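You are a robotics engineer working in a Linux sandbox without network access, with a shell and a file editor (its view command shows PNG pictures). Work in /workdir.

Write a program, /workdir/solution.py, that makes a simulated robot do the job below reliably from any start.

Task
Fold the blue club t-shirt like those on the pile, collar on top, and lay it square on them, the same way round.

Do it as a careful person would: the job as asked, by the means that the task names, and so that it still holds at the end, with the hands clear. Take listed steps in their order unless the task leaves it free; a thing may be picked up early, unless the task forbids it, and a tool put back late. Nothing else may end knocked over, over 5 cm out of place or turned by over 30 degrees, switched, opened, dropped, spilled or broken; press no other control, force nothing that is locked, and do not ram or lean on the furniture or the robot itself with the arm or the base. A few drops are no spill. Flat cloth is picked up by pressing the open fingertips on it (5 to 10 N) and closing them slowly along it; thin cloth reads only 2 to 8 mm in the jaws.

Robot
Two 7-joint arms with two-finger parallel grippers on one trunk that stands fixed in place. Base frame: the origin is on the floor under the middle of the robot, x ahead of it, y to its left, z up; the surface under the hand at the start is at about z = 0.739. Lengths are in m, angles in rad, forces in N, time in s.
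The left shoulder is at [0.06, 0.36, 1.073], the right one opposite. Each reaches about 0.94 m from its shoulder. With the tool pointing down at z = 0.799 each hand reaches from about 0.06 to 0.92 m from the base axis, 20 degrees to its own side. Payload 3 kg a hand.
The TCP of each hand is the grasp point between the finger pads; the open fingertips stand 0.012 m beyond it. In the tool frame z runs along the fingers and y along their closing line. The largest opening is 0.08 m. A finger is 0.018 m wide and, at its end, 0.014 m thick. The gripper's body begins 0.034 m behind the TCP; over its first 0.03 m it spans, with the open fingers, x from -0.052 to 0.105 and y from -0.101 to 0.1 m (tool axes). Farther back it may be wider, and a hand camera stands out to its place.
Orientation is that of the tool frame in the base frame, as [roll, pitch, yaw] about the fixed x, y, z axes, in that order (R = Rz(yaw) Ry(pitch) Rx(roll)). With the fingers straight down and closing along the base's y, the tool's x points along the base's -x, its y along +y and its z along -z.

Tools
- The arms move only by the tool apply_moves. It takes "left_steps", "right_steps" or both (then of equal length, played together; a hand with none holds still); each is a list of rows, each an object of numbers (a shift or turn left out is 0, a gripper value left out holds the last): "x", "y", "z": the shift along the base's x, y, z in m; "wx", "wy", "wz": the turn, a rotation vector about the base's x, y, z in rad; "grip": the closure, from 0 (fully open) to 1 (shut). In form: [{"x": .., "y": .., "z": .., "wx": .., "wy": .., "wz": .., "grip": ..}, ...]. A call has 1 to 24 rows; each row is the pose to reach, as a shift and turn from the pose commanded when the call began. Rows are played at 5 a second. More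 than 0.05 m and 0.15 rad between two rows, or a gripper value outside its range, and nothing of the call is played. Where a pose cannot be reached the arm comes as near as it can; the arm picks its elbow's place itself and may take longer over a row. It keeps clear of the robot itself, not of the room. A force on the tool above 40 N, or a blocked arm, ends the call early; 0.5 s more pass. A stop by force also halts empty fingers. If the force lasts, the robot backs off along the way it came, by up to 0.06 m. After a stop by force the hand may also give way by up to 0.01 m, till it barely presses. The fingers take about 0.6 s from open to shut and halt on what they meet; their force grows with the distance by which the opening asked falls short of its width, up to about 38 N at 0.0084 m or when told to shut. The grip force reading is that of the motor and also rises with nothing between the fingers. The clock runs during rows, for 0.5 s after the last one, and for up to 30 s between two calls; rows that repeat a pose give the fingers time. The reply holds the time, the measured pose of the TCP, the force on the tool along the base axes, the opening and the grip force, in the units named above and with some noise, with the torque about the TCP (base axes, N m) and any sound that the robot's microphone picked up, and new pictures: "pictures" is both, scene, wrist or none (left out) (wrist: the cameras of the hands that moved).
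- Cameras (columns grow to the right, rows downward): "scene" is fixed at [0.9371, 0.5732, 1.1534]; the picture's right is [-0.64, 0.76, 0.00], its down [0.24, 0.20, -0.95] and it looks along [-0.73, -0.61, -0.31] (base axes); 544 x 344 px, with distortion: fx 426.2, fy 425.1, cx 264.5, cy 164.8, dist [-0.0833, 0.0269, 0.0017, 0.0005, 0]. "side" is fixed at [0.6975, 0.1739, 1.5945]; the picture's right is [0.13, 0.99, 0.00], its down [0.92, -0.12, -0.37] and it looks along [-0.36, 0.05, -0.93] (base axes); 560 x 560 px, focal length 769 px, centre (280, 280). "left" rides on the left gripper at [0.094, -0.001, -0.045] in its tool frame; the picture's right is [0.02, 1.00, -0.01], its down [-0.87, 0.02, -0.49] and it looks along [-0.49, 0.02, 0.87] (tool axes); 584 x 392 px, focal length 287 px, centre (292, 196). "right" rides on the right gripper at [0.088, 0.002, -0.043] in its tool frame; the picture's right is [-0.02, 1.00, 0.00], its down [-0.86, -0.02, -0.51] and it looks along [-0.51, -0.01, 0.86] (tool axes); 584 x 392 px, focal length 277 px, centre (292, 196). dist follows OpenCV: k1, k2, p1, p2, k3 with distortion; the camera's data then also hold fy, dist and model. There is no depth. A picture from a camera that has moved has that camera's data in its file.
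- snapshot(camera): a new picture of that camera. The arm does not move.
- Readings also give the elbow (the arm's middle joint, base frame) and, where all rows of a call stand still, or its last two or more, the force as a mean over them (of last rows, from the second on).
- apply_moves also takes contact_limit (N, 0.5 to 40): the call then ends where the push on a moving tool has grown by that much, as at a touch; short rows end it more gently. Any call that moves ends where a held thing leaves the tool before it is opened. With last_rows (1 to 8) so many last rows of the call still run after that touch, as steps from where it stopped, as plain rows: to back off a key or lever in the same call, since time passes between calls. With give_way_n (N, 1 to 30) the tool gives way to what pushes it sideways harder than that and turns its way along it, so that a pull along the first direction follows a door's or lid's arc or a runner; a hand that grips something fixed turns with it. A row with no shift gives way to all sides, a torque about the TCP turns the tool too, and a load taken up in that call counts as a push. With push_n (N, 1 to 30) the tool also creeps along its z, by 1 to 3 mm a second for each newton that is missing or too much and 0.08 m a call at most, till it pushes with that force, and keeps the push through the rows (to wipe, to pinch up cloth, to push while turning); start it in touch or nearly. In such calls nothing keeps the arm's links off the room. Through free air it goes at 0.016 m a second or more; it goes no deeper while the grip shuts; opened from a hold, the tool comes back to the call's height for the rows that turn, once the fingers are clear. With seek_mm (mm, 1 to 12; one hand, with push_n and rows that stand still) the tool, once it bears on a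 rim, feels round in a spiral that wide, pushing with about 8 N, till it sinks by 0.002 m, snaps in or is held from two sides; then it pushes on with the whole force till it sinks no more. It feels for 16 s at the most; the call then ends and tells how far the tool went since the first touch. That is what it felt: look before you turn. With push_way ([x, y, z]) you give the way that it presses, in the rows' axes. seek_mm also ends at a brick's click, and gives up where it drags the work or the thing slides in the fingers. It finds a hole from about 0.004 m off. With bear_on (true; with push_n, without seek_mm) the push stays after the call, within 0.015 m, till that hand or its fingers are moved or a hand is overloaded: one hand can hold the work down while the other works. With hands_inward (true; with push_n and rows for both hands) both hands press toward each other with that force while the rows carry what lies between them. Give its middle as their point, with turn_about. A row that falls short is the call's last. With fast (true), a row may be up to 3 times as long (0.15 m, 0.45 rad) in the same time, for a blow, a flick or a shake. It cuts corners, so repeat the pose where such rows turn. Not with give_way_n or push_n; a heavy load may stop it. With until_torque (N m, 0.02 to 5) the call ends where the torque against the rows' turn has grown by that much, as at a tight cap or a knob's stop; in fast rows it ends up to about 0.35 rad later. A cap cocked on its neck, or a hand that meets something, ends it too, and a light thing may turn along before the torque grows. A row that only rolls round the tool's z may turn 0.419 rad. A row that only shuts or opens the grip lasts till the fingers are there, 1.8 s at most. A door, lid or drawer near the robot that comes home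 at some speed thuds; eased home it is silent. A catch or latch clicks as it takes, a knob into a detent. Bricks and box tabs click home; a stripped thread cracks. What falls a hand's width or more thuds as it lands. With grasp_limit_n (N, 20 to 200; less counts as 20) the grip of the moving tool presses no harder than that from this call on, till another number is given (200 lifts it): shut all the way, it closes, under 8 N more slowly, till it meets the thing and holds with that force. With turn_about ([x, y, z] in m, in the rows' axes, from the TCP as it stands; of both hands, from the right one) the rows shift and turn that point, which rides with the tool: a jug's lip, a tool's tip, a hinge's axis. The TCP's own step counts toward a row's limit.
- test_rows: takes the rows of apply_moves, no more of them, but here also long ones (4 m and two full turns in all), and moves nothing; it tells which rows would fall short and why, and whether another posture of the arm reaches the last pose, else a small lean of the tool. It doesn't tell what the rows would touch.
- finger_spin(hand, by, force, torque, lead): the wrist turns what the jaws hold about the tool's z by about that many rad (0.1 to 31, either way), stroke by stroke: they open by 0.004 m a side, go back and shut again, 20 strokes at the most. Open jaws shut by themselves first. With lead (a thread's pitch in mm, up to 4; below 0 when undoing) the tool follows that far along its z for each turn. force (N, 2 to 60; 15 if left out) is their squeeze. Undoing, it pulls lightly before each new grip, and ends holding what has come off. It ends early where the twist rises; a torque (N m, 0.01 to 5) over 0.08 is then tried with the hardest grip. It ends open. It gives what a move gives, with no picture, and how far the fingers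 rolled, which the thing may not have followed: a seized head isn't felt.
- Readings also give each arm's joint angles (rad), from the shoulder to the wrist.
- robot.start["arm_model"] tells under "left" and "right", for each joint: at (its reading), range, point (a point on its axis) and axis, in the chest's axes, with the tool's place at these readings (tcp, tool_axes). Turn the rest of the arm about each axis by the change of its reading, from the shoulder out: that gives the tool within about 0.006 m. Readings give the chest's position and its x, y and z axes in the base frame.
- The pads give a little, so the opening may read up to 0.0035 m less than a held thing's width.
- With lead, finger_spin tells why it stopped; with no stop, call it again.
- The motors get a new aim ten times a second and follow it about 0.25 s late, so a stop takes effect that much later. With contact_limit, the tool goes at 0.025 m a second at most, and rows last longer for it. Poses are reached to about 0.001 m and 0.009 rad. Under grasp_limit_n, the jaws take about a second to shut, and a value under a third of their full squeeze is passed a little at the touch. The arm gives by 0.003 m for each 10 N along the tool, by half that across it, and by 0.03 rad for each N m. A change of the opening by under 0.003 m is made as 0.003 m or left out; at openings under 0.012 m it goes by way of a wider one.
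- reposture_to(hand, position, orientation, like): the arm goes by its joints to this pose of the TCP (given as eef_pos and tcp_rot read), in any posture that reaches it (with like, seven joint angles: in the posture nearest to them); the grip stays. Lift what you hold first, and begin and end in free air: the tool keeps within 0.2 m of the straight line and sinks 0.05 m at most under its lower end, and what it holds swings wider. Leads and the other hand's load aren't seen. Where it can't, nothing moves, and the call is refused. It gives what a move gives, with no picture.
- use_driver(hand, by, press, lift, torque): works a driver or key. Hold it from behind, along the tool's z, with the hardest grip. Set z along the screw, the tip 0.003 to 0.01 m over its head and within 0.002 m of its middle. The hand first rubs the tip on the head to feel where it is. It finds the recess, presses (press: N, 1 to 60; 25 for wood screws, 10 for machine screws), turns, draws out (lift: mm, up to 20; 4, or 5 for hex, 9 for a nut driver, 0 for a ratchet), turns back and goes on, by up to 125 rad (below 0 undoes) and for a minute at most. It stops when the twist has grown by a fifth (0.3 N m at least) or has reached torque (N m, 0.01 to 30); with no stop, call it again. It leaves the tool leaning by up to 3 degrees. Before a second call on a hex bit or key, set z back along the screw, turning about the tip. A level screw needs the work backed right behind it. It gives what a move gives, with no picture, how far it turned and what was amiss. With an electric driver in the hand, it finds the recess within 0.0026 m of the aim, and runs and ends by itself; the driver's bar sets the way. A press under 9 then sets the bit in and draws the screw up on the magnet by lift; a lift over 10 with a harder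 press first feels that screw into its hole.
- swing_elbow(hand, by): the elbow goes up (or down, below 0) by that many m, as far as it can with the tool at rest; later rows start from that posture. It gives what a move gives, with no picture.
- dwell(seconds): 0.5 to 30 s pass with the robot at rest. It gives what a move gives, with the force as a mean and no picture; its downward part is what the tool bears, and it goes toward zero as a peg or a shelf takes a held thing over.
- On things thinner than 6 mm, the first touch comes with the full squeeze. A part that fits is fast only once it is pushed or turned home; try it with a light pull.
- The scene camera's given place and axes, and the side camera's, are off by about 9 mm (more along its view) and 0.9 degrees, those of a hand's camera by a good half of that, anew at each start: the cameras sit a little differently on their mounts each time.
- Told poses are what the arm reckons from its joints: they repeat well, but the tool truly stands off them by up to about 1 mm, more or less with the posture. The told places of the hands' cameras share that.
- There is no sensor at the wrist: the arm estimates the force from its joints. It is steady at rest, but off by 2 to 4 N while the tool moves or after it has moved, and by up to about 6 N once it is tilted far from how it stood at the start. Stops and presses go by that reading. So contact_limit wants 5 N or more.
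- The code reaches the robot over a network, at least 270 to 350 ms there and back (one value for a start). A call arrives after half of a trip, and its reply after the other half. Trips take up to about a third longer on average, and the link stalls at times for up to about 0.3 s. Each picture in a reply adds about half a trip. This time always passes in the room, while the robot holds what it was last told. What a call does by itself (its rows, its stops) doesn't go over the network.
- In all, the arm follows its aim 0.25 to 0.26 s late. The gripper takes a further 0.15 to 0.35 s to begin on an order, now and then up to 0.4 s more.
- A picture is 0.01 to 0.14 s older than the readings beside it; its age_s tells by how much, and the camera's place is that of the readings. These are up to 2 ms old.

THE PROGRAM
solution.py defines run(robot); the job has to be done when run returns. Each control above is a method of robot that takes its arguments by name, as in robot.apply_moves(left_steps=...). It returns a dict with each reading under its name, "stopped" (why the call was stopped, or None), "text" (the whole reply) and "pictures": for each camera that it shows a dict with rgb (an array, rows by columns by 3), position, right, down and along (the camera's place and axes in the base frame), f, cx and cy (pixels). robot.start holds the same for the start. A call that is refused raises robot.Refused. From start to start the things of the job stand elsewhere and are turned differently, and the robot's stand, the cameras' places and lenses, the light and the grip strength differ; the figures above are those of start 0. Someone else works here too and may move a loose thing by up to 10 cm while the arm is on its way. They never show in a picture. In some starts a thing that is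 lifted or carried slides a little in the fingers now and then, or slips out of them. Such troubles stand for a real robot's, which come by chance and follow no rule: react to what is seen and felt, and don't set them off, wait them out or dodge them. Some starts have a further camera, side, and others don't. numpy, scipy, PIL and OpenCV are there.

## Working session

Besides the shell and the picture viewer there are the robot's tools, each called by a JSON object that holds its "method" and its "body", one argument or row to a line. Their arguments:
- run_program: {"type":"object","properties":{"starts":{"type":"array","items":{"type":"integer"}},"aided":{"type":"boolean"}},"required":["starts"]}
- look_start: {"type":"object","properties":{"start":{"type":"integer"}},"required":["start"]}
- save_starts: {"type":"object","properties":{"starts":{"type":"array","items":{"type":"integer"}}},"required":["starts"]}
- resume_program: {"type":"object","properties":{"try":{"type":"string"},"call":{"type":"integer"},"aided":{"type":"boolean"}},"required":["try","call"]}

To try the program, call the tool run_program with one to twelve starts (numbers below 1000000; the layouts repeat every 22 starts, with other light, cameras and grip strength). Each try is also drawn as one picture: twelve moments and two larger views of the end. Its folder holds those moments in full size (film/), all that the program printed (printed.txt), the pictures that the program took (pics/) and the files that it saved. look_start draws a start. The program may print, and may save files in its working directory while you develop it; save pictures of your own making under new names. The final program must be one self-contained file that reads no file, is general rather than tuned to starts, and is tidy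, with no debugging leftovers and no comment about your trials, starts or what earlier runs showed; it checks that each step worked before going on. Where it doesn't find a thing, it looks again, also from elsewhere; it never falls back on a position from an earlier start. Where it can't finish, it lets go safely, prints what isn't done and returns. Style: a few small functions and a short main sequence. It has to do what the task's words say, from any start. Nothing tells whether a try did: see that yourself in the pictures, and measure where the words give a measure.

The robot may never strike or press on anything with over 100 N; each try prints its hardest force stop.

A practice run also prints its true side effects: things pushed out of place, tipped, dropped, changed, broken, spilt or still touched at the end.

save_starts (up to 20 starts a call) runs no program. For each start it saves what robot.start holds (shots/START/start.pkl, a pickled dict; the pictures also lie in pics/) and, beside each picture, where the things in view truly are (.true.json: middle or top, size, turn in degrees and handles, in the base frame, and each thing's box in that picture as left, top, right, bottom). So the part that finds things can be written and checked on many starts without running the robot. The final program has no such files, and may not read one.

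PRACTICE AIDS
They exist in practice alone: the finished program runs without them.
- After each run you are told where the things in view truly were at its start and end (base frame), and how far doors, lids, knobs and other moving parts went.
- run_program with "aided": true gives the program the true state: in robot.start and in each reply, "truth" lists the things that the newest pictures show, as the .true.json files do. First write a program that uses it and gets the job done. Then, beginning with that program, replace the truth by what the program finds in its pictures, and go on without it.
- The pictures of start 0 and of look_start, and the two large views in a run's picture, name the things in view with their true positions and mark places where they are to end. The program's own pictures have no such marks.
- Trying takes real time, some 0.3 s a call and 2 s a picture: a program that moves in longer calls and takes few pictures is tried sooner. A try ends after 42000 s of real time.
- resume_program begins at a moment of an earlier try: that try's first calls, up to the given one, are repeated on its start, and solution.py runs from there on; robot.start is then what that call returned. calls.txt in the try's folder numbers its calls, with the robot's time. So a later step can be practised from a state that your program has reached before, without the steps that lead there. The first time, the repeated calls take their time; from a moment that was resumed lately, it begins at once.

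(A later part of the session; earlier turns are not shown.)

```bash
cd /workdir && wc -l src/*.py dev/*.py && cat src/a_rig.py
```

```text
   375 src/a_rig.py
   272 src/b_see.py
   211 src/c_plan.py
   342 src/d_job.py
    44 dev/base0.py
    85 dev/base1.py
    43 dev/base2.py
    14 dev/base3.py
    10 dev/build.py
    51 dev/cal.py
    16 dev/e1.py
     9 dev/e10.py
    23 dev/e11.py
     6 dev/e12.py
    11 dev/e13.py
    20 dev/e14.py
    40 dev/e15.py
    18 dev/e16.py
     6 dev/e2.py
    59 dev/e3.py
    12 dev/e4.py
    19 dev/e5.py
    27 dev/e6.py
    20 dev/e7.py
    11 dev/e8.py
    11 dev/e9.py
    23 dev/elb.py
     4 dev/ends.py
    80 dev/harness.py
    19 dev/looks.py
    26 dev/mock.py
    14 dev/mont.py
    13 dev/mosaic.py
    20 dev/ortho.py
    16 dev/snaps.py
     6 dev/sub.py
    16 dev/t1.py
    19 dev/t2.py
    40 dev/t3.py
    16 dev/t4.py
    12 dev/t5.py
     9 dev/t6.py
    14 dev/t7.py
    22 dev/tab.py
  2124 total
"""Fold the crumpled club t-shirt and lay it on the pile of folded ones.

The shirt is hung from its corners until it lies flat and face up. One two-handed lay folds
both sides under, a second one halves it onto the pile. The pile is slid to where both hands
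reach it, and slid back to its place at the end.

Places and directions in the plane of the table are complex numbers, x + iy.
"""
import itertools
from collections import namedtuple

import cv2
import numpy as np
from scipy import ndimage
from scipy.optimize import least_squares
from scipy.spatial.transform import Rotation

HANDS = ('left', 'right')
SIDE = {'left': 1, 'right': -1}
SHOULDER = {'left': 0.06 + 0.36j, 'right': 0.06 - 0.36j}
SHOULDER_Z = 1.073
MAX_STRETCH = 0.703                     # from shoulder to wrist, with the elbow still bent
REACH = 0.845                           # along the table, from under the shoulder
CRAMPED = 0.45                          # any nearer, and the arm is folded tight and stiff
WRIST_RANGE = 2.7
REST_JOINTS = [0.1, -0.75, 0.0, 2.7, 0.0, 1.2, -1.47]
FINGERTIP = 0.012
GRIPPER_HULL = np.array([(x, side * y, z) for side in (1, -1) for x, y, z in (
    (0.009, 0.029, 0.012), (-0.009, 0.029, 0.012), (0.04, 0.1, -0.026), (-0.045, 0.1, -0.026), (0.105, 0.03, -0.026))])
CLEAR_HEIGHT = 0.13                     # over all the cloth on the table

SHIRT_WIDTH, SHIRT_LENGTH = 0.336, 0.468
LOGO_FROM_HEM, FOLD_FROM_LOGO = 0.354, 0.143
PILE_WIDTH, PILE_LENGTH, PILE_HEIGHT = 0.20, 0.227, 0.042
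STRIP_WIDTH = 0.19                      # with the sides folded under; it widens a little in the air

# A hand: TCP place, TCP height over the table, the way from its camera to its fingers, and the
# lean about the closing line (above 0 lifts the camera's side).
Pose = namedtuple('Pose', 'at height yaw pitch')
# A garment: its middle and the way its collar points.
Place = namedtuple('Place', 'at way')
# Laying down with both hands: their middle at the end, the way from the right hand to the left,
# the way back to where the cloth touches first, and stations (distance back, height).
Lay = namedtuple('Lay', 'at line back path')


class Trouble(Exception):
    """A step did not work."""


def unit(z):
    return z / np.abs(z)


def wrap(angle):
    return (angle + np.pi) % (2 * np.pi) - np.pi


def over(excess, scale):
    return (np.maximum(excess, 0) / scale) ** 2


def choices(*axes):
    """Every combination of the given values, as flat arrays."""
    return [a.ravel() for a in np.meshgrid(*axes, indexing='ij')]


def other(hand):
    return 'right' if hand == 'left' else 'left'


# ---------------------------------------------------------------- arms

def stretch(arm, fingers):
    """Distance from shoulder to wrist, for the TCP at `arm` from the shoulder."""
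    along = (arm * fingers).sum(-1)
    across = np.linalg.norm(arm - along[..., None] * fingers, axis=-1)
    return np.hypot(along - 0.207, across - 0.088)


def tool_axes(yaw, pitch):
    return Rotation.from_euler('yz', np.stack([pitch + np.pi, yaw], -1))


def strides(places, axes):
    """Sizes of the steps between frames; 3 rad count as 1 m, as in the limits of a row."""
    return np.maximum(np.linalg.norm(np.diff(places, axis=0), axis=1), (axes[1:] * axes[:-1].inv()).magnitude() / 3)


def unwrapped(turns):
    """Rotation vectors that go on smoothly past half a turn."""
    vectors = turns.as_rotvec()
    for before, vector in zip(vectors, vectors[1:]):
        if np.linalg.norm(vector - before) > np.pi:
            vector *= 1 - 2 * np.pi / np.linalg.norm(vector)
    return vectors


def easy_yaw(hand, at):
    """The yaw that leaves the wrist in the middle of its range."""
    return np.angle(at - SHOULDER[hand]) - SIDE[hand] * np.pi / 4


def pose(hand, at, height, yaw, pitch=0.0):
    """A pose, with its yaw on the turn that the wrist's range allows."""
    return Pose(at, height, easy_yaw(hand, at) + wrap(yaw - easy_yaw(hand, at)), pitch)


def stroke(hand, begin, way):
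    """Poses for letting go: the opening fingers move on, as far as they reach, and smooth out the pinch."""
    steps = ((0.002, 0), (0.006, 0), (0.012, 0), (0.02, 0), (0.03, 0), (0.045, 0), (0.055, 0.015), (0.055, 0.05))
    way = way * np.mean(abs(begin.at + way * np.linspace(0, 0.055) - SHOULDER[hand]) < REACH + 0.015)
    return [begin._replace(at=begin.at + shift * way, height=begin.height + up) for shift, up in steps]


def rest_pose(hand):
    return pose(hand, 0.38 + 0.33j * SIDE[hand], 0.35, -SIDE[hand] * np.pi / 2)


class Arms:
    """Moves the hands through poses."""

    def __init__(self, robot):
        self.robot, self.reading = robot, robot.start
        self.misses = []                    # where a pinch has just found no cloth
        self.set_table(SHOULDER_Z - 0.33)   # only for the first look round; then it is measured

    def set_table(self, z):
        self.table_z = z
        self.pose = {hand: self.measured_pose(hand) for hand in HANDS}

    def position(self, hand):
        return np.array(self.reading[hand + '_eef_pos'], float)

    def rotation(self, hand):
        return Rotation.from_euler('xyz', self.reading[hand + '_tcp_rot'])

    def measured_pose(self, hand):
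        x, y, z = self.position(hand)
        pitch, _, yaw = self.rotation(hand).as_euler('yxz')
        return pose(hand, x + 1j * y, z - self.table_z, yaw, wrap(pitch - np.pi))

    def holds(self, hand):
        return 0.0007 < self.reading[hand + '_width'] < 0.022

    def arm_vector(self, hand, at, height):
        flat = at - SHOULDER[hand]
        return np.stack([flat.real, flat.imag, height + self.table_z - SHOULDER_Z], -1)

    def frames(self, hand, track):
        """Positions and rotations along a track; the fingers tilt outward where reach needs it."""
        at, (height, yaw, pitch) = track[:, 0], track[:, 1:].real.T
        arm, axes = self.arm_vector(hand, at, height), tool_axes(yaw, pitch)
        hinge = np.cross([0, 0, -1.0], arm)
        hinge /= np.linalg.norm(hinge, axis=1, keepdims=True)
        tilts, fingers = np.arange(0, 1.9, 0.02), axes.apply([0, 0, 1.0])
        need = [stretch(arm, Rotation.from_rotvec(hinge * t).apply(fingers)) for t in tilts]
        tilt = tilts[np.maximum(need, MAX_STRETCH).argmin(0)]
        axes = Rotation.from_rotvec(hinge * tilt[:, None]) * axes
        lowest = (axes.as_matrix()[:, 2] @ GRIPPER_HULL.T).min(1)
        return np.c_[at.real, at.imag, np.maximum(height, -lowest) + self.table_z], axes

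    def tracks(self, ways, speed, ease):
        """One frame a row for each hand, beginning with the one it has. `ease` rows are averaged."""
        tracks = {hand: np.array([self.pose[hand]], complex) for hand in ways}
        fine = np.linspace(0, 1, 17)
        for goals in zip(*ways.values()):
            legs = {hand: (tracks[hand][-1], np.array(goal) - tracks[hand][-1])
                    for hand, goal in zip(ways, goals)}
            seconds = np.full(len(fine) - 1, 1e-4)
            for hand, (begin, step) in legs.items():
                seconds = np.maximum(seconds, strides(*self.frames(hand, begin + fine[:, None] * step)) / speed)
            clock = np.r_[0, np.cumsum(seconds)]
            ticks = np.linspace(0, clock[-1], int(np.ceil(clock[-1] * 5)) + 1)[1:]
            share = np.interp(ticks, clock, fine)[:, None]
            for hand, (begin, step) in legs.items():
                tracks[hand] = np.r_[tracks[hand], begin + share * step]
        frames = {}
        for hand, track in tracks.items():
            padded = np.pad(track, ((ease - 1, ease - 1), (0, 0)), 'edge')
            track = np.lib.stride_tricks.sliding_window_view(padded, ease, axis=0).mean(-1)
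            places, axes = self.frames(hand, track)
            fade = np.linspace(1, 0, len(track))[:, None]
            askew = (self.rotation(hand) * axes[0].inv()).as_rotvec()
            frames[hand] = (places + fade * (self.position(hand) - places[0]),
                            Rotation.from_rotvec(fade * askew) * axes)
        return frames

    @staticmethod
    def rows(frames, begin, picks, **grip):
        steps = {}
        for hand, (places, axes) in frames.items():
            moves = np.c_[places[picks] - places[begin], unwrapped(axes[picks] * axes[begin].inv())]
            steps[hand + '_steps'] = [dict(zip(('x', 'y', 'z', 'wx', 'wy', 'wz'), move), **grip)
                                      for move in moves.tolist()]
        return steps

    def play(self, **call):
        try:
            self.reading = self.robot.apply_moves(**call)
        except self.robot.Refused as refusal:
            raise Trouble(refusal) from refusal

    def can(self, ways):
        """Whether the robot finds that the hands get through these poses."""
        frames = self.tracks(ways, 2.5, 1)
        last = len(next(iter(frames.values()))[0]) - 1
        picks = np.unique(np.linspace(1, last, 24).round().astype(int))
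        try:
            return 'fall short' not in self.robot.test_rows(**self.rows(frames, 0, picks))['text']
        except self.robot.Refused:
            return False

    def move(self, ways, speed=0.5, ease=1, opening=None, **limits):
        """Take each hand through its list of poses; the lists are equally long."""
        frames = self.tracks(ways, speed, ease)
        grip = {} if opening is None else {'grip': 1 - opening / 0.08}
        count = len(next(iter(frames.values()))[0])
        if max(strides(*frame).max() for frame in frames.values()) > 0.048:
            limits['fast'] = True
        for begin in range(0, count - 1, 24):
            picks = np.arange(begin + 1, min(begin + 25, count))
            self.play(**self.rows(frames, begin, picks, **grip), **limits)
            short = max(np.linalg.norm(places[picks[-1]] - self.position(hand))
                        for hand, (places, _) in frames.items())
            if self.reading['stopped'] or short > 0.025:
                self.pose.update({hand: self.measured_pose(hand) for hand in ways})
                raise Trouble(self.reading['stopped'] or 'an arm fell short')
        self.pose.update({hand: way[-1] for hand, way in ways.items()})

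    def travel(self, goals, opening=None):
        """Go through free air to one pose a hand."""
        try:
            self.move({hand: [self.clear(hand), goal] for hand, goal in goals.items()}, 0.45, 2, opening)
        except Trouble:
            self.park()
            self.move({hand: [goal] for hand, goal in goals.items()}, 0.2, 2, opening)

    def clear(self, hand, height=CLEAR_HEIGHT):
        return self.pose[hand]._replace(height=max(self.pose[hand].height, height))

    def park(self):
        """Take each arm back to its own side and set its elbow upright, away from walls."""
        away = [hand for hand in HANDS if self.pose[hand] != rest_pose(hand)]
        low = [hand for hand in away if self.pose[hand].height < 0.18]
        if low:
            self.move({hand: [self.clear(hand, 0.2)] for hand in low}, 0.2, 2)
        for hand in sorted(away, key=lambda h: abs(self.pose[h].at - SHOULDER[h])):
            rest = rest_pose(hand)
            places, axes = self.frames(hand, np.array([rest]))
            try:
                self.reading = self.robot.reposture_to(hand=hand, position=places[0].tolist(),
                                                       orientation=axes[0].as_euler('xyz').tolist(), like=REST_JOINTS)
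                self.pose[hand] = self.measured_pose(hand)
            except self.robot.Refused:
                print('The', hand, 'arm goes back in the posture that it has.')
            self.move({hand: [rest]}, 0.2)

    def press(self, hands, rows):
        """Lower the fingertips until they bear on the table."""
        for _ in range(8):
            self.play(**{hand + '_steps': [{}] * rows for hand in hands}, push_n=8)
            for hand in hands:
                self.pose[hand] = Pose(*self.measured_pose(hand)[:2], *self.pose[hand][2:])
            if all(self.reading[hand + '_force'][2] > 5 for hand in hands):
                return
        raise Trouble('the fingertips met nothing')

    def pinch_pose(self, hand, at, yaw, pitch):
        """The pose nearest to the given one that aims both fingertips evenly at `at`."""
        yaws, pitches = choices(yaw + np.linspace(-1.6, 1.6, 33), np.linspace(-0.36, 0.6, 33))
        fingers = tool_axes(yaws, pitches).apply([0, 0, 1.0])
        need = stretch(self.arm_vector(hand, at, 0.0) - FINGERTIP * fingers, fingers)
        k = np.argmin((yaws - yaw) ** 2 + 5 * (pitches - pitch) ** 2 + over(need - MAX_STRETCH + 0.002, 0.001)
                      + over(abs(wrap(yaws - easy_yaw(hand, at))) - WRIST_RANGE, 0.01))
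        return pose(hand, at + 0.025 * np.tan(pitches[k]) * np.exp(1j * yaws[k]), 0.025, yaws[k], pitches[k])

    def pinch(self, poses, opening):
        """Press the open fingertips on the cloth and close them slowly along it."""
        self.travel({hand: low._replace(height=CLEAR_HEIGHT) for hand, low in poses.items()}, opening)
        self.move({hand: [low] for hand, low in poses.items()}, 0.15, 2)
        self.press(poses, 8)
        grips = np.linspace(1 - opening / 0.08, 0.78, 5)[1:].tolist()
        closing = [{}, *(dict(grip=grip, x=0.0003 * (-1) ** k) for k, grip in enumerate(grips)), dict(grip=1)]
        pressing = {}
        for hand in poses:
            if self.would_judder(hand):
                ease = 0.0003 * self.reading[hand + '_force'][2]
                self.play(**{hand + '_steps': [dict(row, z=ease) for row in [{}, *closing]]})
            else:
                pressing[hand + '_steps'] = closing
        if pressing:
            self.play(**pressing, push_n=8)
        self.move({hand: [self.pose[hand]._replace(height=self.pose[hand].height + 0.015)] for hand in poses},
                  0.04, opening=0)
        missed = [low.at for hand, low in poses.items() if not self.holds(hand)]
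        self.misses = self.misses + missed if missed else []
        if missed:
            self.let_go(poses, 0)
            raise Trouble('a pinch found no cloth')

    def would_judder(self, hand):
        """Whether a stiff arm's fingertips stand on the bare table, on either side of the cloth."""
        at, height, _, pitch = self.pose[hand]
        return abs(at - SHOULDER[hand]) < CRAMPED - 0.01 and height < FINGERTIP + 0.008 * abs(pitch) + 0.001

    def check_hold(self, hands):
        if not all(self.holds(hand) for hand in hands):
            raise Trouble('a hand has no cloth in it')

    def let_go(self, hands, way):
        self.move({hand: stroke(hand, self.pose[hand], way) for hand in hands}, 0.2, opening=0.03)


class Hold:
    """Both hands on the shirt, moved as one."""

    def __init__(self, arms, left, right, pitch):
        self.arms, self.pitch = arms, pitch
        self.middle, self.span, self.height = (left + right) / 2, abs(left - right), 0.0
        self.angle = self.first_angle = np.angle((left - right) / 1j)
        self.pinches = {hand: arms.pinch_pose(hand, at, self.angle - SIDE[hand] * np.pi / 2, pitch)
                        for hand, at in zip(HANDS, (left, right))}

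    def hand_pose(self, hand, middle, angle, height):
        half = self.span / 2 - FINGERTIP * np.sin(self.pitch)
        at = middle + SIDE[hand] * 1j * np.exp(1j * angle) * half
        turn = self.pinches[hand].yaw + angle - self.first_angle - easy_yaw(hand, at)
        return Pose(at, height, easy_yaw(hand, at) + np.clip(turn, -WRIST_RANGE, WRIST_RANGE), self.pitch)

    def ways(self, stations):
        return {hand: [self.hand_pose(hand, *station) for station in stations] for hand in HANDS}

    def lifting(self, lay):
        """Stations from here to where the shirt hangs ready for a lay."""
        middle, angle, height = self.laying(lay)[0]
        return [(self.middle + along * (middle - self.middle), self.angle + along * (angle - self.angle),
                 self.height + up * (height - self.height))
                for along, up in ((0, 0.35), (0.15, 0.7), (0.4, 0.97), (0.7, 1), (1, 1))]

    @staticmethod
    def laying(lay):
        return [(lay.at + shift * lay.back, np.angle(lay.line / 1j), height) for shift, height in lay.path]

    def first_possible(self, lays):
        if not self.height:
            self.arms.park()
        for lay in lays:
            ways = self.ways(self.lifting(lay) + self.laying(lay))
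            for hand, low in self.pinches.items():
                reaching = [] if self.height else [low._replace(height=CLEAR_HEIGHT), low._replace(height=0.015)]
                ways[hand] = [*reaching, *ways[hand], stroke(hand, ways[hand][-1], -lay.back)[-3]]
            if self.arms.can(ways):
                return lay
        return None

    def go(self, stations, speed, ease):
        self.arms.move(self.ways(stations), speed, ease)
        self.middle, self.angle, self.height = stations[-1]
        self.arms.check_hold(HANDS)

    def tauten(self, longest):
        """Part the hands until the cloth between them pulls, or is that long."""
        while self.span < longest:
            self.span = min(self.span + 0.025, longest)
            self.go([(self.middle, self.angle, self.height)], 0.1, 1)
            x, y, _ = np.subtract(self.arms.reading['right_force'], self.arms.reading['left_force'])
            pull = ((x + 1j * y) / np.exp(1j * self.angle)).imag
            if pull > 8:
                self.span = 0.95 * self.span - min(0.001 * pull, 0.025)
                return

    def lay_down(self, lay, speed):
        self.go(self.laying(lay), speed, 1)
        self.arms.let_go(HANDS, -lay.back)
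```

```bash
cd /workdir && cat src/b_see.py
```

```text
# ---------------------------------------------------------------- pictures

CELL = 0.002
GRID = np.add.outer(np.arange(0.1, 1.3, CELL), 1j * np.arange(-0.9, 0.9, CELL))


def camera_axes(picture):
    return np.c_[picture['right'], picture['down'], picture['along']]


def matched_rays(shots):
    """Features seen in two pictures: which pictures, and the rays in their cameras' axes."""
    sift, found, matches = cv2.SIFT_create(1200, contrastThreshold=0.012), [], []
    for _, picture in shots:
        points, looks = sift.detectAndCompute(cv2.cvtColor(picture['rgb'], cv2.COLOR_RGB2GRAY), None)
        pixels = np.reshape([p.pt for p in points], (-1, 2)) - [picture['cx'], picture['cy']]
        found.append((np.c_[pixels / picture['f'], np.ones(len(pixels))], looks))
    for i, j in itertools.combinations([k for k, f in enumerate(found) if len(f[0]) > 2], 2):
        matches += [(i, j, *found[i][0][best.queryIdx], *found[j][0][best.trainIdx])
                    for best, second in cv2.BFMatcher().knnMatch(found[i][1], found[j][1], 2)
                    if best.distance < 0.7 * second.distance]
    matches = np.reshape(matches, (-1, 8))
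    return matches[:, :2].astype(int), matches[:, 2:].reshape(-1, 2, 3)


def calibrate(shots):
    """Turn and shift of each hand camera that make matched rays meet, and the table's height."""
    which, rays = matched_rays(shots)
    axes = np.array([camera_axes(picture) for _, picture in shots])[which]
    eyes = np.array([picture['position'] for _, picture in shots])[which]
    owner = np.array([HANDS.index(hand) for hand, _ in shots])[which]

    def meet(errors):
        errors = errors.reshape(2, 6)
        ways = (axes @ Rotation.from_rotvec(errors[:, :3]).as_matrix()[owner] @ rays[..., None])[..., 0]
        origins = eyes + (axes @ errors[owner, 3:, None])[..., 0]
        normal, base = np.cross(ways[:, 0], ways[:, 1]), origins[:, 1] - origins[:, 0]
        size = np.linalg.norm(normal, axis=1) + 1e-9
        depth = (np.cross(base, ways[:, 1]) * normal).sum(1) / size ** 2
        return (base * normal).sum(1) / size, origins[:, 0, 2] + depth * ways[:, 0, 2]

    errors, usual = np.zeros(12), np.tile([0.006] * 3 + [0.004] * 3, 2)
    for gate in (0.03, 0.01, 0.004, 0.002):
        gap, z = meet(errors)
        good = (abs(gap) < gate) & (abs(z - SHOULDER_Z + 0.3) < 0.12)
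        if good.sum() < 15:
            raise Trouble('the table was not seen well enough')
        errors = least_squares(lambda e: np.r_[meet(e)[0][good] * 3 / gate, 0.5 * e / usual],
                               errors, loss='soft_l1', x_scale=usual).x
    z = meet(errors)[1][good]
    return dict(zip(HANDS, errors.reshape(2, 6))), np.percentile(z, 25)


def corrected(picture, error):
    axes = camera_axes(picture)
    right, down, along = (axes @ Rotation.from_rotvec(error[:3]).as_matrix()).T
    return dict(picture, position=picture['position'] + axes @ error[3:], right=right, down=down, along=along)


def top_view(picture, z):
    """The picture's colours on GRID at height z; NaN where it shows nothing."""
    points = np.dstack([GRID.real, GRID.imag, np.full(GRID.shape, z)]) - picture['position']
    seen = (points @ camera_axes(picture)).astype(np.float32)
    pixels = seen[..., :2] / np.maximum(seen[..., 2:], 1e-3) * picture['f'] + [picture['cx'], picture['cy']]
    return cv2.remap(picture['rgb'].astype(np.float32), pixels.astype(np.float32), None,
                     cv2.INTER_LINEAR, borderValue=(np.nan,) * 3)


def blueness(view):
    return (view[..., 2] - view[..., 0]) / (view[..., 2] + view[..., 0] + 10)


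def morph(mask, operation, size):
    cells = int(size / CELL) | 1
    disc = cv2.getStructuringElement(cv2.MORPH_ELLIPSE, (cells, cells))
    return cv2.morphologyEx(mask.astype(np.uint8), operation, disc) > 0


def blobs(mask, least_area):
    """The connected parts of a mask, largest first."""
    labels, _ = ndimage.label(mask)
    areas = np.bincount(labels.ravel())[1:] * CELL ** 2
    return [labels == k + 1 for k in np.argsort(-areas) if areas[k] >= least_area]


def outline(mask):
    """Points round a blob, CELL apart."""
    rings, _ = cv2.findContours(mask.astype(np.uint8), cv2.RETR_EXTERNAL, cv2.CHAIN_APPROX_NONE)
    columns, rows = max(rings, key=len)[:, 0].T
    ring = GRID[rows, columns]
    run = np.r_[0, np.cumsum(abs(np.diff(ring)))]
    return np.interp(np.arange(0, run[-1], CELL), run, ring)


def covers(mask, points):
    cells = (points - GRID[0, 0]) / CELL
    return mask[np.clip(np.rint(cells.real).astype(int), 0, GRID.shape[0] - 1),
                np.clip(np.rint(cells.imag).astype(int), 0, GRID.shape[1] - 1)]


def distance_from(mask):
    return ndimage.distance_transform_edt(~mask) * CELL


def patch(along, across):
    """Points that fill a rectangle."""
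    return np.add.outer(np.arange(*along, CELL), 1j * np.arange(*across, CELL))


def outside(points, place, length=PILE_LENGTH, width=PILE_WIDTH):
    """Signed distance of points from a rectangle, by default a folded shirt."""
    local = (points - place.at) / place.way
    x, y = abs(local.real) - length / 2, abs(local.imag) - width / 2
    return np.hypot(np.maximum(x, 0), np.maximum(y, 0)) + np.minimum(np.maximum(x, y), 0)


def printed(view, cloth):
    light = view.sum(-1)
    return cloth & ((blueness(view) < 0.15) | (light > 1.45 * np.nanmedian(light[cloth])))


def logos(view, cloth):
    """The printed cubes that lie open on the cloth, each with the way to its collar."""
    found = []
    for cube in blobs(morph(morph(printed(view, cloth), cv2.MORPH_CLOSE, 0.006), cv2.MORPH_OPEN, 0.03), 0.0016):
        orange = cube & (blueness(view) < -0.2)
        if cube.sum() * CELL ** 2 < 0.008 and 0.12 < orange.sum() / cube.sum() < 0.55:
            middle = GRID[cube].mean()
            found.append(Place(middle, unit(GRID[orange].mean() - middle) * np.exp(-2.17j)))
    return found


class Table:
    """The table top, as the rectangle round everything of its colour."""

    def __init__(self, views):
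        wood = np.zeros(GRID.shape, bool)
        ahead = (abs(GRID.real - 0.72) < 0.15) & (abs(GRID.imag) < 0.45)
        for view in views:
            view = cv2.GaussianBlur(view, (0, 0), 1.5)
            warmth = np.log((view[..., 0] + 8) / (view[..., 2] + 8))
            usual, high = np.nanpercentile(warmth[ahead & ~(blueness(view) > 0.1)], [50, 84])
            alike = warmth > usual - np.clip(4 * (high - usual), 0.07, 0.35)
            for part in blobs(morph(alike, cv2.MORPH_OPEN, 0.02), 0.1)[:1]:
                wood |= part
        if not wood.any():
            raise Trouble('the table was not found')
        ring = outline(wood)
        ways = np.exp(1j * np.arange(-0.75, 0.75, 0.005))
        turned = ring / ways[:, None]
        self.way = ways[np.argmin(np.ptp(turned.real, axis=1) * np.ptp(turned.imag, axis=1))]
        ring = ring / self.way
        self.near, self.far = ring.real.min(), ring.real.max()
        self.right, self.left = ring.imag.min(), ring.imag.max()

    def from_edges(self, points):
        depth = (points / self.way).real
        return np.minimum(depth - self.near, self.far - depth)

    def from_ends(self, points):
        across = (points / self.way).imag
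        return np.minimum(across - self.right, self.left - across)

    def spots(self):
        """Places from above which all of it is seen."""
        return [self.way * (self.near + 0.28 + 1j * y) for y in np.linspace(self.right + 0.33, self.left - 0.33, 3)]

    def cloth_in(self, view):
        near = (self.from_edges(GRID) > -0.08) & (self.from_ends(GRID) > 0.012)
        blue = morph((blueness(view) > 0.15) & near, cv2.MORPH_OPEN, 0.006)
        return ndimage.binary_fill_holes(blue)


def parallax(picture, points, z_from, z_to):
    """Where the rays through points at one height cross another height."""
    x, y, z = picture['position']
    return x + 1j * y + (points - x - 1j * y) * (z - z_to) / (z - z_from)


def find_pile(picture, table, table_z):
    """The share of the pile's outline that the picture shows, and the pile's place."""
    top = table_z + PILE_HEIGHT - 0.004
    view = top_view(picture, top)
    best = (0, None)
    for cloth in blobs(table.cloth_in(view), 0.035):
        upper = outline(cloth)
        lower = parallax(picture, upper, top, table_z + 0.004)

        def misfit(values):
            place = Place(values[0] + 1j * values[1], np.exp(1j * values[2]))
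            return np.minimum(outside(upper, place), outside(lower, place))

        for logo, turn in itertools.product(logos(view, cloth), (-0.25, 0.25)):
            guess = [logo.at.real, logo.at.imag, np.angle(logo.way) + turn]
            fit = least_squares(misfit, guess, loss='cauchy', f_scale=0.01, x_scale=[1, 1, 8])
            share = (abs(fit.fun) < 0.011).sum() * CELL / (2 * PILE_LENGTH + 2 * PILE_WIDTH)
            if share > best[0]:
                best = (share, Place(fit.x[0] + 1j * fit.x[1], np.exp(1j * fit.x[2])))
    return best


def lies_square(picture, table, table_z, pile):
    """Whether the topmost shirt has its print in the middle and keeps to the edges of the pile."""
    view = top_view(picture, table_z + PILE_HEIGHT + 0.015)
    for stack in blobs(table.cloth_in(view), 0.035):
        ring = (outline(stack) - pile.at) / pile.way
        for logo in logos(view, stack):
            if (abs(logo.at - pile.at - 0.02 * pile.way) < 0.025 and abs(logo.way - pile.way) < 0.2
                    and abs(ring.real).max() < PILE_LENGTH / 2 + 0.025 and abs(ring.imag).max() < PILE_WIDTH / 2 + 0.025):
                return True
    return False


class Shirt:
    """What a view from above shows of the shirt. Corners are indices into its outline."""

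    def __init__(self, view, mask):
        self.mask, self.ring = mask, outline(mask)
        self.middle, self.area = GRID[mask].mean(), mask.sum() * CELL ** 2
        self.logo = next(iter(logos(view, mask)), None)
        self.face_up = printed(view, morph(mask, cv2.MORPH_ERODE, 0.01)).sum() * CELL ** 2 > 0.001
        behind, ahead = np.roll(self.ring, 20) - self.ring, np.roll(self.ring, -20) - self.ring
        sense = np.sign((self.ring.conj() * np.roll(self.ring, -1)).imag.sum())
        self.angle = (sense * np.angle(behind * ahead.conj())) % (2 * np.pi)
        self.grips = self.ring + 0.02 * np.exp(1j * (np.angle(ahead) + sense * self.angle / 2))
        smooth = ndimage.gaussian_filter1d(self.angle, 2, mode='wrap')
        self.corners = np.flatnonzero((smooth == ndimage.minimum_filter1d(smooth, 25, mode='wrap')) & (smooth < 2.6))

    def pairs(self):
        return list(itertools.combinations(self.corners, 2))

    def apart(self, pair):
        return abs(self.ring[pair[0]] - self.ring[pair[1]])

    def hem_misfit(self, pair):
        """How unlike the hem the outline between two corners is."""
        first, last = sorted(pair)
        edge = min(self.ring[first:last + 1], np.r_[self.ring[last:], self.ring[:first + 1]], key=len)
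        bow = abs(((edge - edge[0]) / unit(edge[-1] - edge[0])).imag).max()
        return (over(SHIRT_WIDTH - self.apart(pair), 0.035) + over(self.apart(pair) - SHIRT_WIDTH - 0.01, 0.015)
                + over(bow, 0.025) + over(abs(self.angle[list(pair)] - 1.45), 0.5).sum())

    def open_hem(self):
        """The middle of the hem, if the shirt lies spread out and face up."""
        if not self.logo or len(self.corners) < 2:
            return None
        pair = min(self.pairs(), key=self.hem_misfit)
        one, two = self.ring[list(pair)]
        way = 1j * unit(one - two)
        hem = Place((one + two) / 2, way * np.sign((self.logo.way / way).real))
        offset = (self.logo.at - hem.at) / hem.way
        chest = covers(self.mask, self.logo.at + self.logo.way * patch((-0.05, 0.07), (-0.13, 0.13)))
        beyond = covers(self.mask, self.logo.at + self.logo.way * patch((0.13, 0.17), (-0.13, 0.13)))
        spread = (self.hem_misfit(pair) < 5 and abs(self.logo.way - hem.way) < 0.3 and 0.17 < offset.real < 0.38
                  and abs(offset.imag) < 0.05 and chest.mean() > 0.98 and beyond.mean() < 0.05)
        return hem if spread else None

    def strip(self):
        """Middle and width of the line to halve it on, if both sides are neatly folded under."""
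        if not self.logo:
            return None
        ways = self.logo.way * np.exp(1j * np.linspace(-0.2, 0.2, 81))
        way = ways[np.ptp((self.ring / ways[:, None]).imag, axis=1).argmin()]
        ring = (self.ring - self.logo.at) / way
        waist = ring.imag[abs(ring.real + FOLD_FROM_LOGO) < 0.02]
        neat = (0.165 < np.ptp(ring.imag) < 0.232 and abs(ring.imag.max() + ring.imag.min()) < 0.04
                and 0.08 < ring.real.max() < 0.13 and -0.39 < ring.real.min() < -0.3
                and self.area > 0.82 * np.ptp(ring.real) * np.ptp(ring.imag))
        if not neat:
            return None
        return Place(self.logo.at + way * (0.5j * (waist.max() + waist.min()) - FOLD_FROM_LOGO), way), np.ptp(waist)
```

```bash
cd /workdir && cat src/c_plan.py
```

```text
# ---------------------------------------------------------------- where to do things

SPOTS = np.add.outer(np.arange(0.3, 0.96, 0.02), 1j * np.arange(-0.5, 0.51, 0.025)).ravel()
HAND_LINES = 1j * np.exp(1j * np.radians(np.arange(-70, 71, 5)))    # from the right hand to the left
PUSH_HEIGHT, PUSH_RUN_UP = 0.018, 0.03
LOADED_PITCH = 0.5                      # keeps the pushing hand's camera over the shirt on the pile

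# Held along one side, the shirt is first drawn out over its far sleeve, then laid back over it;
# the near sleeve hangs from the hands and ends underneath.
SIDES_OUT = ((-0.035, 0.385), (-0.015, 0.335), (0.175, 0.195), (0.255, 0.185))
SIDES_BACK = ((0.18, 0.185), (0.10, 0.14), (0.04, 0.06), (0.018, 0.022))
HALVING_PATH = tuple((shift, PILE_HEIGHT + height)
                     for shift, height in ((0.245, 0.27), (0.235, 0.23), (0.015, 0.045), (0, 0.03)))


def ranked(cost, at, way, count=8):
    """Indices of the cheapest placements, no two of them alike."""
    cost = cost.copy()
    for _ in range(count):
        k = np.argmin(cost)
        yield k
        cost[(abs(at - at[k]) < 0.07) & (abs(way - way[k]) < 0.2)] = np.inf


class Room:
    """Costs of putting hands and cloth at places, given the table and where the pile stands."""

    def __init__(self, table, *piles):
        self.table, self.piles = table, piles

    def near_pile(self, at, margin):
        return sum(over(margin - outside(at, pile), 0.015) for pile in self.piles)

    def hand(self, hand, at, height, margin=0.11):
        radius = abs(at - SHOULDER[hand])
        reach = REACH + np.interp(height, [0.02, 0.12, 0.3, 0.62], [0, 0.03, 0.05, 0.01])
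        cost = over(radius - reach + 0.11, 0.08) + over(radius - reach, 0.004)
        cost = cost + over(np.interp(height, [0.13, 0.4], [CRAMPED, 0.34]) - radius, 0.02) + over(0.34 - at.real, 0.02)
        cost = cost + over(0.17 - self.table.from_ends(at), 0.005)
        return cost + self.near_pile(at, margin if height < 0.12 else 0.03)

    def grasp(self, hand, at, margin=0.11):
        return self.hand(hand, at, 0.02, margin) + over(0.04 - self.table.from_edges(at), 0.008)

    @staticmethod
    def near_idle(hand, at):
        """Cost of a hand that works alone coming near the one at rest."""
        return over(0.42 - abs(at - rest_pose(other(hand)).at), 0.03)

    @staticmethod
    def crossing(left, right, height):
        """Cost of one arm reaching across the other."""
        skew = abs(np.angle((left - right) / (1j * (left + right))))
        limit = np.interp(abs(left - right), [0.21, 0.32], [1.0, 1.25 if height > 0.2 else 1.55])
        return over(skew / limit - 0.33, 0.3) + over(skew - limit, 0.04)

    def hands(self, left, right, height, margin=0.11):
        return (self.hand('left', left, height, margin) + self.hand('right', right, height, margin)
                + self.crossing(left, right, height))

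    def grasps(self, left, right, margin=0.11):
        return (self.grasp('left', left, margin) + self.grasp('right', right, margin)
                + self.crossing(left, right, 0))

    def either_grasps(self, one, two, margin=0.11):
        return np.minimum(self.grasps(one, two, margin), self.grasps(two, one, margin))

    def side_grasps(self, collar_hand, shoulder, hem):
        return self.grasps(*(shoulder, hem)[::SIDE[collar_hand]])

    def cloth(self, *points, overhang=0.05):
        return sum(over(0.015 - self.table.from_edges(at), overhang)
                   + over(0.03 - self.table.from_ends(at), 0.015) + self.near_pile(at, 0.04)
                   for at in points)


def plan_trail(room, hand, held_at, length):
    """Where one hand ends, and the way back along the shirt that it has drawn out behind it."""
    end, back = choices(SPOTS, np.exp(1j * np.radians(np.arange(0, 360, 10))))
    tail = end + back * length
    cost = room.hand(hand, end, 0.04) + room.hand(hand, tail, length) + room.either_grasps(end, tail, 0.08)
    cost += room.cloth(*(end + back * (x + 1j * y) for x in (0.1, 0.3, 0.5) for y in (-0.13, 0, 0.13)), overhang=0.03)
    cost += room.near_idle(hand, end) + room.near_idle(hand, tail) + room.hand(hand, end + 0.2 * back, 0.23)
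    k = np.argmin(cost + over(abs(tail - held_at), 0.7))
    return end[k], back[k]


def flat_path(length, extent):
    """Stations that lay hanging cloth flat; what is longer than `extent` goes into a pleat."""
    return ((extent - 0.03, length + 0.06), (extent - 0.06, length - 0.03), (0.12, length - extent + 0.135),
            (0.115, 0.13), (0.04, 0.05), (0, 0.02))


def plan_lays(room, span, senses, strips=None):
    """Ways to lay flat a shirt that hangs from both hands; given `strips`, it hangs by its hem."""
    length = np.interp(span, [0.36, 0.48, 0.55], [SHIRT_LENGTH, 0.43, 0.36])
    middle, line, sense, extent = choices(SPOTS, HAND_LINES, senses, np.unique(np.minimum([0.31, 0.37, 1], length)))
    back, half = -1j * line * sense, line * span / 2
    tail, swept, pleated = middle + back * (extent - 0.03), middle - 0.035 * back, extent < length
    cost = room.hands(tail + half, tail - half, length) + 10 * pleated
    cost += room.grasps(middle + half, middle - half, 0.12 if strips else 0.09)
    cost += room.cloth(swept + half, swept - half, overhang=0.015)
    if strips:
        cost += room.cloth(tail, *(tail - 0.1 * back + 0.24 * side * line for side in (1, -1)), overhang=0.09)
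        shoulders = tail + np.where(pleated, 0.015, -0.03) * back
        cost += room.cloth(shoulders + 0.1 * line, shoulders, shoulders - 0.1 * line, overhang=0.012)
        cost += np.min([room.side_grasps(hand, tail + back * (0.5j * side * STRIP_WIDTH - 0.04),
                                         middle + back * 0.5j * side * STRIP_WIDTH) + lays[0][0]
                        for (hand, side), lays in strips.items()], 0)
    else:
        for side in (1, -1):
            cost += room.either_grasps(middle + side * half, tail + side * 0.12 * line) / 2
    return [Lay(middle[k], line[k], back[k], flat_path(length, extent[k])) for k in ranked(cost, middle, back)]


def edge_grips(strip, width, pile):
    """Where the left and the right hand take the strip, to lay it the way the pile lies."""
    half = 1j * strip.way * np.sign(pile.way.real) * (width / 2 - 0.02)
    return strip.at + half, strip.at - half


def lay_on(pile):
    return Lay(pile.at - 0.094 * pile.way, 1j * pile.way * np.sign(pile.way.real), pile.way, HALVING_PATH)


def lay_on_cost(table, pile):
    """How hard it is for both hands to lay the shirt on a pile that stands there."""
    room, lay, cost = Room(table), lay_on(pile), 0
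    for shift, height in (lay.path[0], (-0.05, lay.path[-1][1])):
        middle = lay.at + shift * lay.back
        cost = cost + room.hands(middle + 0.08 * lay.line, middle - 0.08 * lay.line, height)
    return cost


def pile_spots(table, home):
    """For each stretch of the table, the best place to lay the shirt on the pile, with its cost."""
    at, turn = choices(SPOTS, np.linspace(-0.6, 0.6, 7))
    way = home.way * np.exp(1j * turn)
    cost = (lay_on_cost(table, Place(at, way)) + over(0.12 - table.from_edges(at), 0.01)
            + over(abs(at - home.at), 0.2) + over(abs(turn) - 2.5 * abs(at - home.at), 0.15))
    best = [np.where(at.imag == y, cost, np.inf).argmin() for y in np.unique(at.imag)]
    return [(cost[k], Place(at[k], way[k])) for k in best if cost[k] < cost.min() + 30]


def plan_side_folds(room, home, collar_hand, side):
    """Lays that fold both sides under, with their costs. The shirt is held along its given side."""
    middle, line = choices(SPOTS, HAND_LINES)
    way = line * SIDE[collar_hand]
    back, half = -1j * side * way, line * 0.2
    held = middle - back * STRIP_WIDTH / 2
    cost = room.hands(held - 0.03 * back + half, held - 0.03 * back - half, 0.02)
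    for shift, height in (SIDES_OUT[0], SIDES_OUT[-1]):
        cost += room.hands(held + shift * back + half, held + shift * back - half, height) / 2
    rim = np.array([middle + way * (x + 1j * y) for x in (-0.24, -0.1, 0.1, 0.24) for y in (-0.1, 0.1)])
    grips = np.array(edge_grips(Place(middle, way), STRIP_WIDTH, home))
    cost += room.cloth(*rim, overhang=0.015) + 2 * room.grasps(*grips)
    rest = cost < np.sort(cost)[3000]
    cost[~rest] = np.inf
    cost[rest] += np.min([own + Room(room.table, spot).near_pile(rim[:, rest], 0.05).sum(0)
                          + Room(room.table, spot).near_pile(grips[:, rest], 0.14).sum(0)
                          for own, spot in pile_spots(room.table, home)], 0)
    return [(cost[k], Lay(held[k], line[k], back[k], SIDES_OUT + SIDES_BACK)) for k in ranked(cost, middle, line)]


def pushed(pile, heading, length, bend, slant):
    """The pile's place and the heading after two fingertips have pushed it along an arc."""
    turn = length * bend
    shift = heading * np.exp(1j * (slant + turn / 2)) * length * np.sinc(turn / (2 * np.pi))
    return Place(pile.at + shift, pile.way * np.exp(1j * turn)), heading * np.exp(1j * turn)


def pusher_cost(table, hand, at, heading, pitch):
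    flat = at - SHOULDER[hand]
    arm = np.stack([flat.real, flat.imag, np.full(at.shape, -0.32)], -1)
    lean = heading * np.sin(pitch)
    need = stretch(arm, np.stack([lean.real, lean.imag, np.full(at.shape, -np.cos(pitch))], -1))
    return (over(need - 0.69, 0.03) + over(need - 0.72, 0.002) + over(0.33 - need, 0.02)
            + over(abs(wrap(np.angle(-heading) - easy_yaw(hand, at))) - 2.65, 0.05)
            + over(0.02 - table.from_ends(at), 0.005)
            + over(0.36 - abs(at - 0.2 * lean - SHOULDER[other(hand)]), 0.02))


def plan_pushes(table, pile, goal_cost, from_shirt, to_return):
    """Pushes that bring the pile nearer to a goal, best first: hand, poses and the pile's new place."""
    pitch = 0.05 if to_return else LOADED_PITCH
    face, length, bend, slant = choices(1j ** np.arange(4), np.arange(0.015, 0.5, 0.015),
                                        np.linspace(-3, 3, 19), np.linspace(-0.24, 0.24, 7))
    gap = np.where(abs(face.real) > 0.5, PILE_LENGTH, PILE_WIDTH) / 2 + 0.016
    common = over(length, 0.3) + over(abs(bend), 5) + over(abs(slant), 0.5)
    there, back = dict.fromkeys(HANDS, 0), dict.fromkeys(HANDS, 0)
    for share in (0, 0.5, 1):
        place, heading = pushed(pile, pile.way * face, length * share, bend, slant)
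        common += over(0.1 - table.from_edges(place.at), 0.01) + over(0.17 - table.from_ends(place.at), 0.01)
        for x, y in itertools.product((-0.12, 0, 0.12), (-0.105, 0.105)):
            now = min(0.04, covers(from_shirt, pile.at + pile.way * (x + 1j * y)))
            common += over(now - covers(from_shirt, place.at + place.way * (x + 1j * y)), 0.015)
        for y in (-0.05, 0.05):
            common += over(0.025 - covers(from_shirt, place.at - heading * (gap + 0.02 + 1j * y)), 0.01)
        for hand in HANDS:
            there[hand] += pusher_cost(table, hand, place.at - heading * gap, heading, pitch)
            back[hand] += pusher_cost(table, hand, place.at + heading * gap, -heading, LOADED_PITCH) * to_return
    cost = common + goal_cost(place) + np.minimum(*there.values()) + np.minimum(*back.values())
    for k in ranked(cost, place.at, heading, 4):
        if cost[k] < goal_cost(pile):
            hand, poses = min(HANDS, key=lambda h: there[h][k]), []
            for run in np.linspace(0, length[k], int(length[k] / 0.06) + 2):
                after, ahead = pushed(pile, pile.way * face[k], run, bend[k], slant[k])
                poses.append(pose(hand, after.at - ahead * gap[k], PUSH_HEIGHT, np.angle(-ahead), pitch))
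            yield hand, poses, after
```

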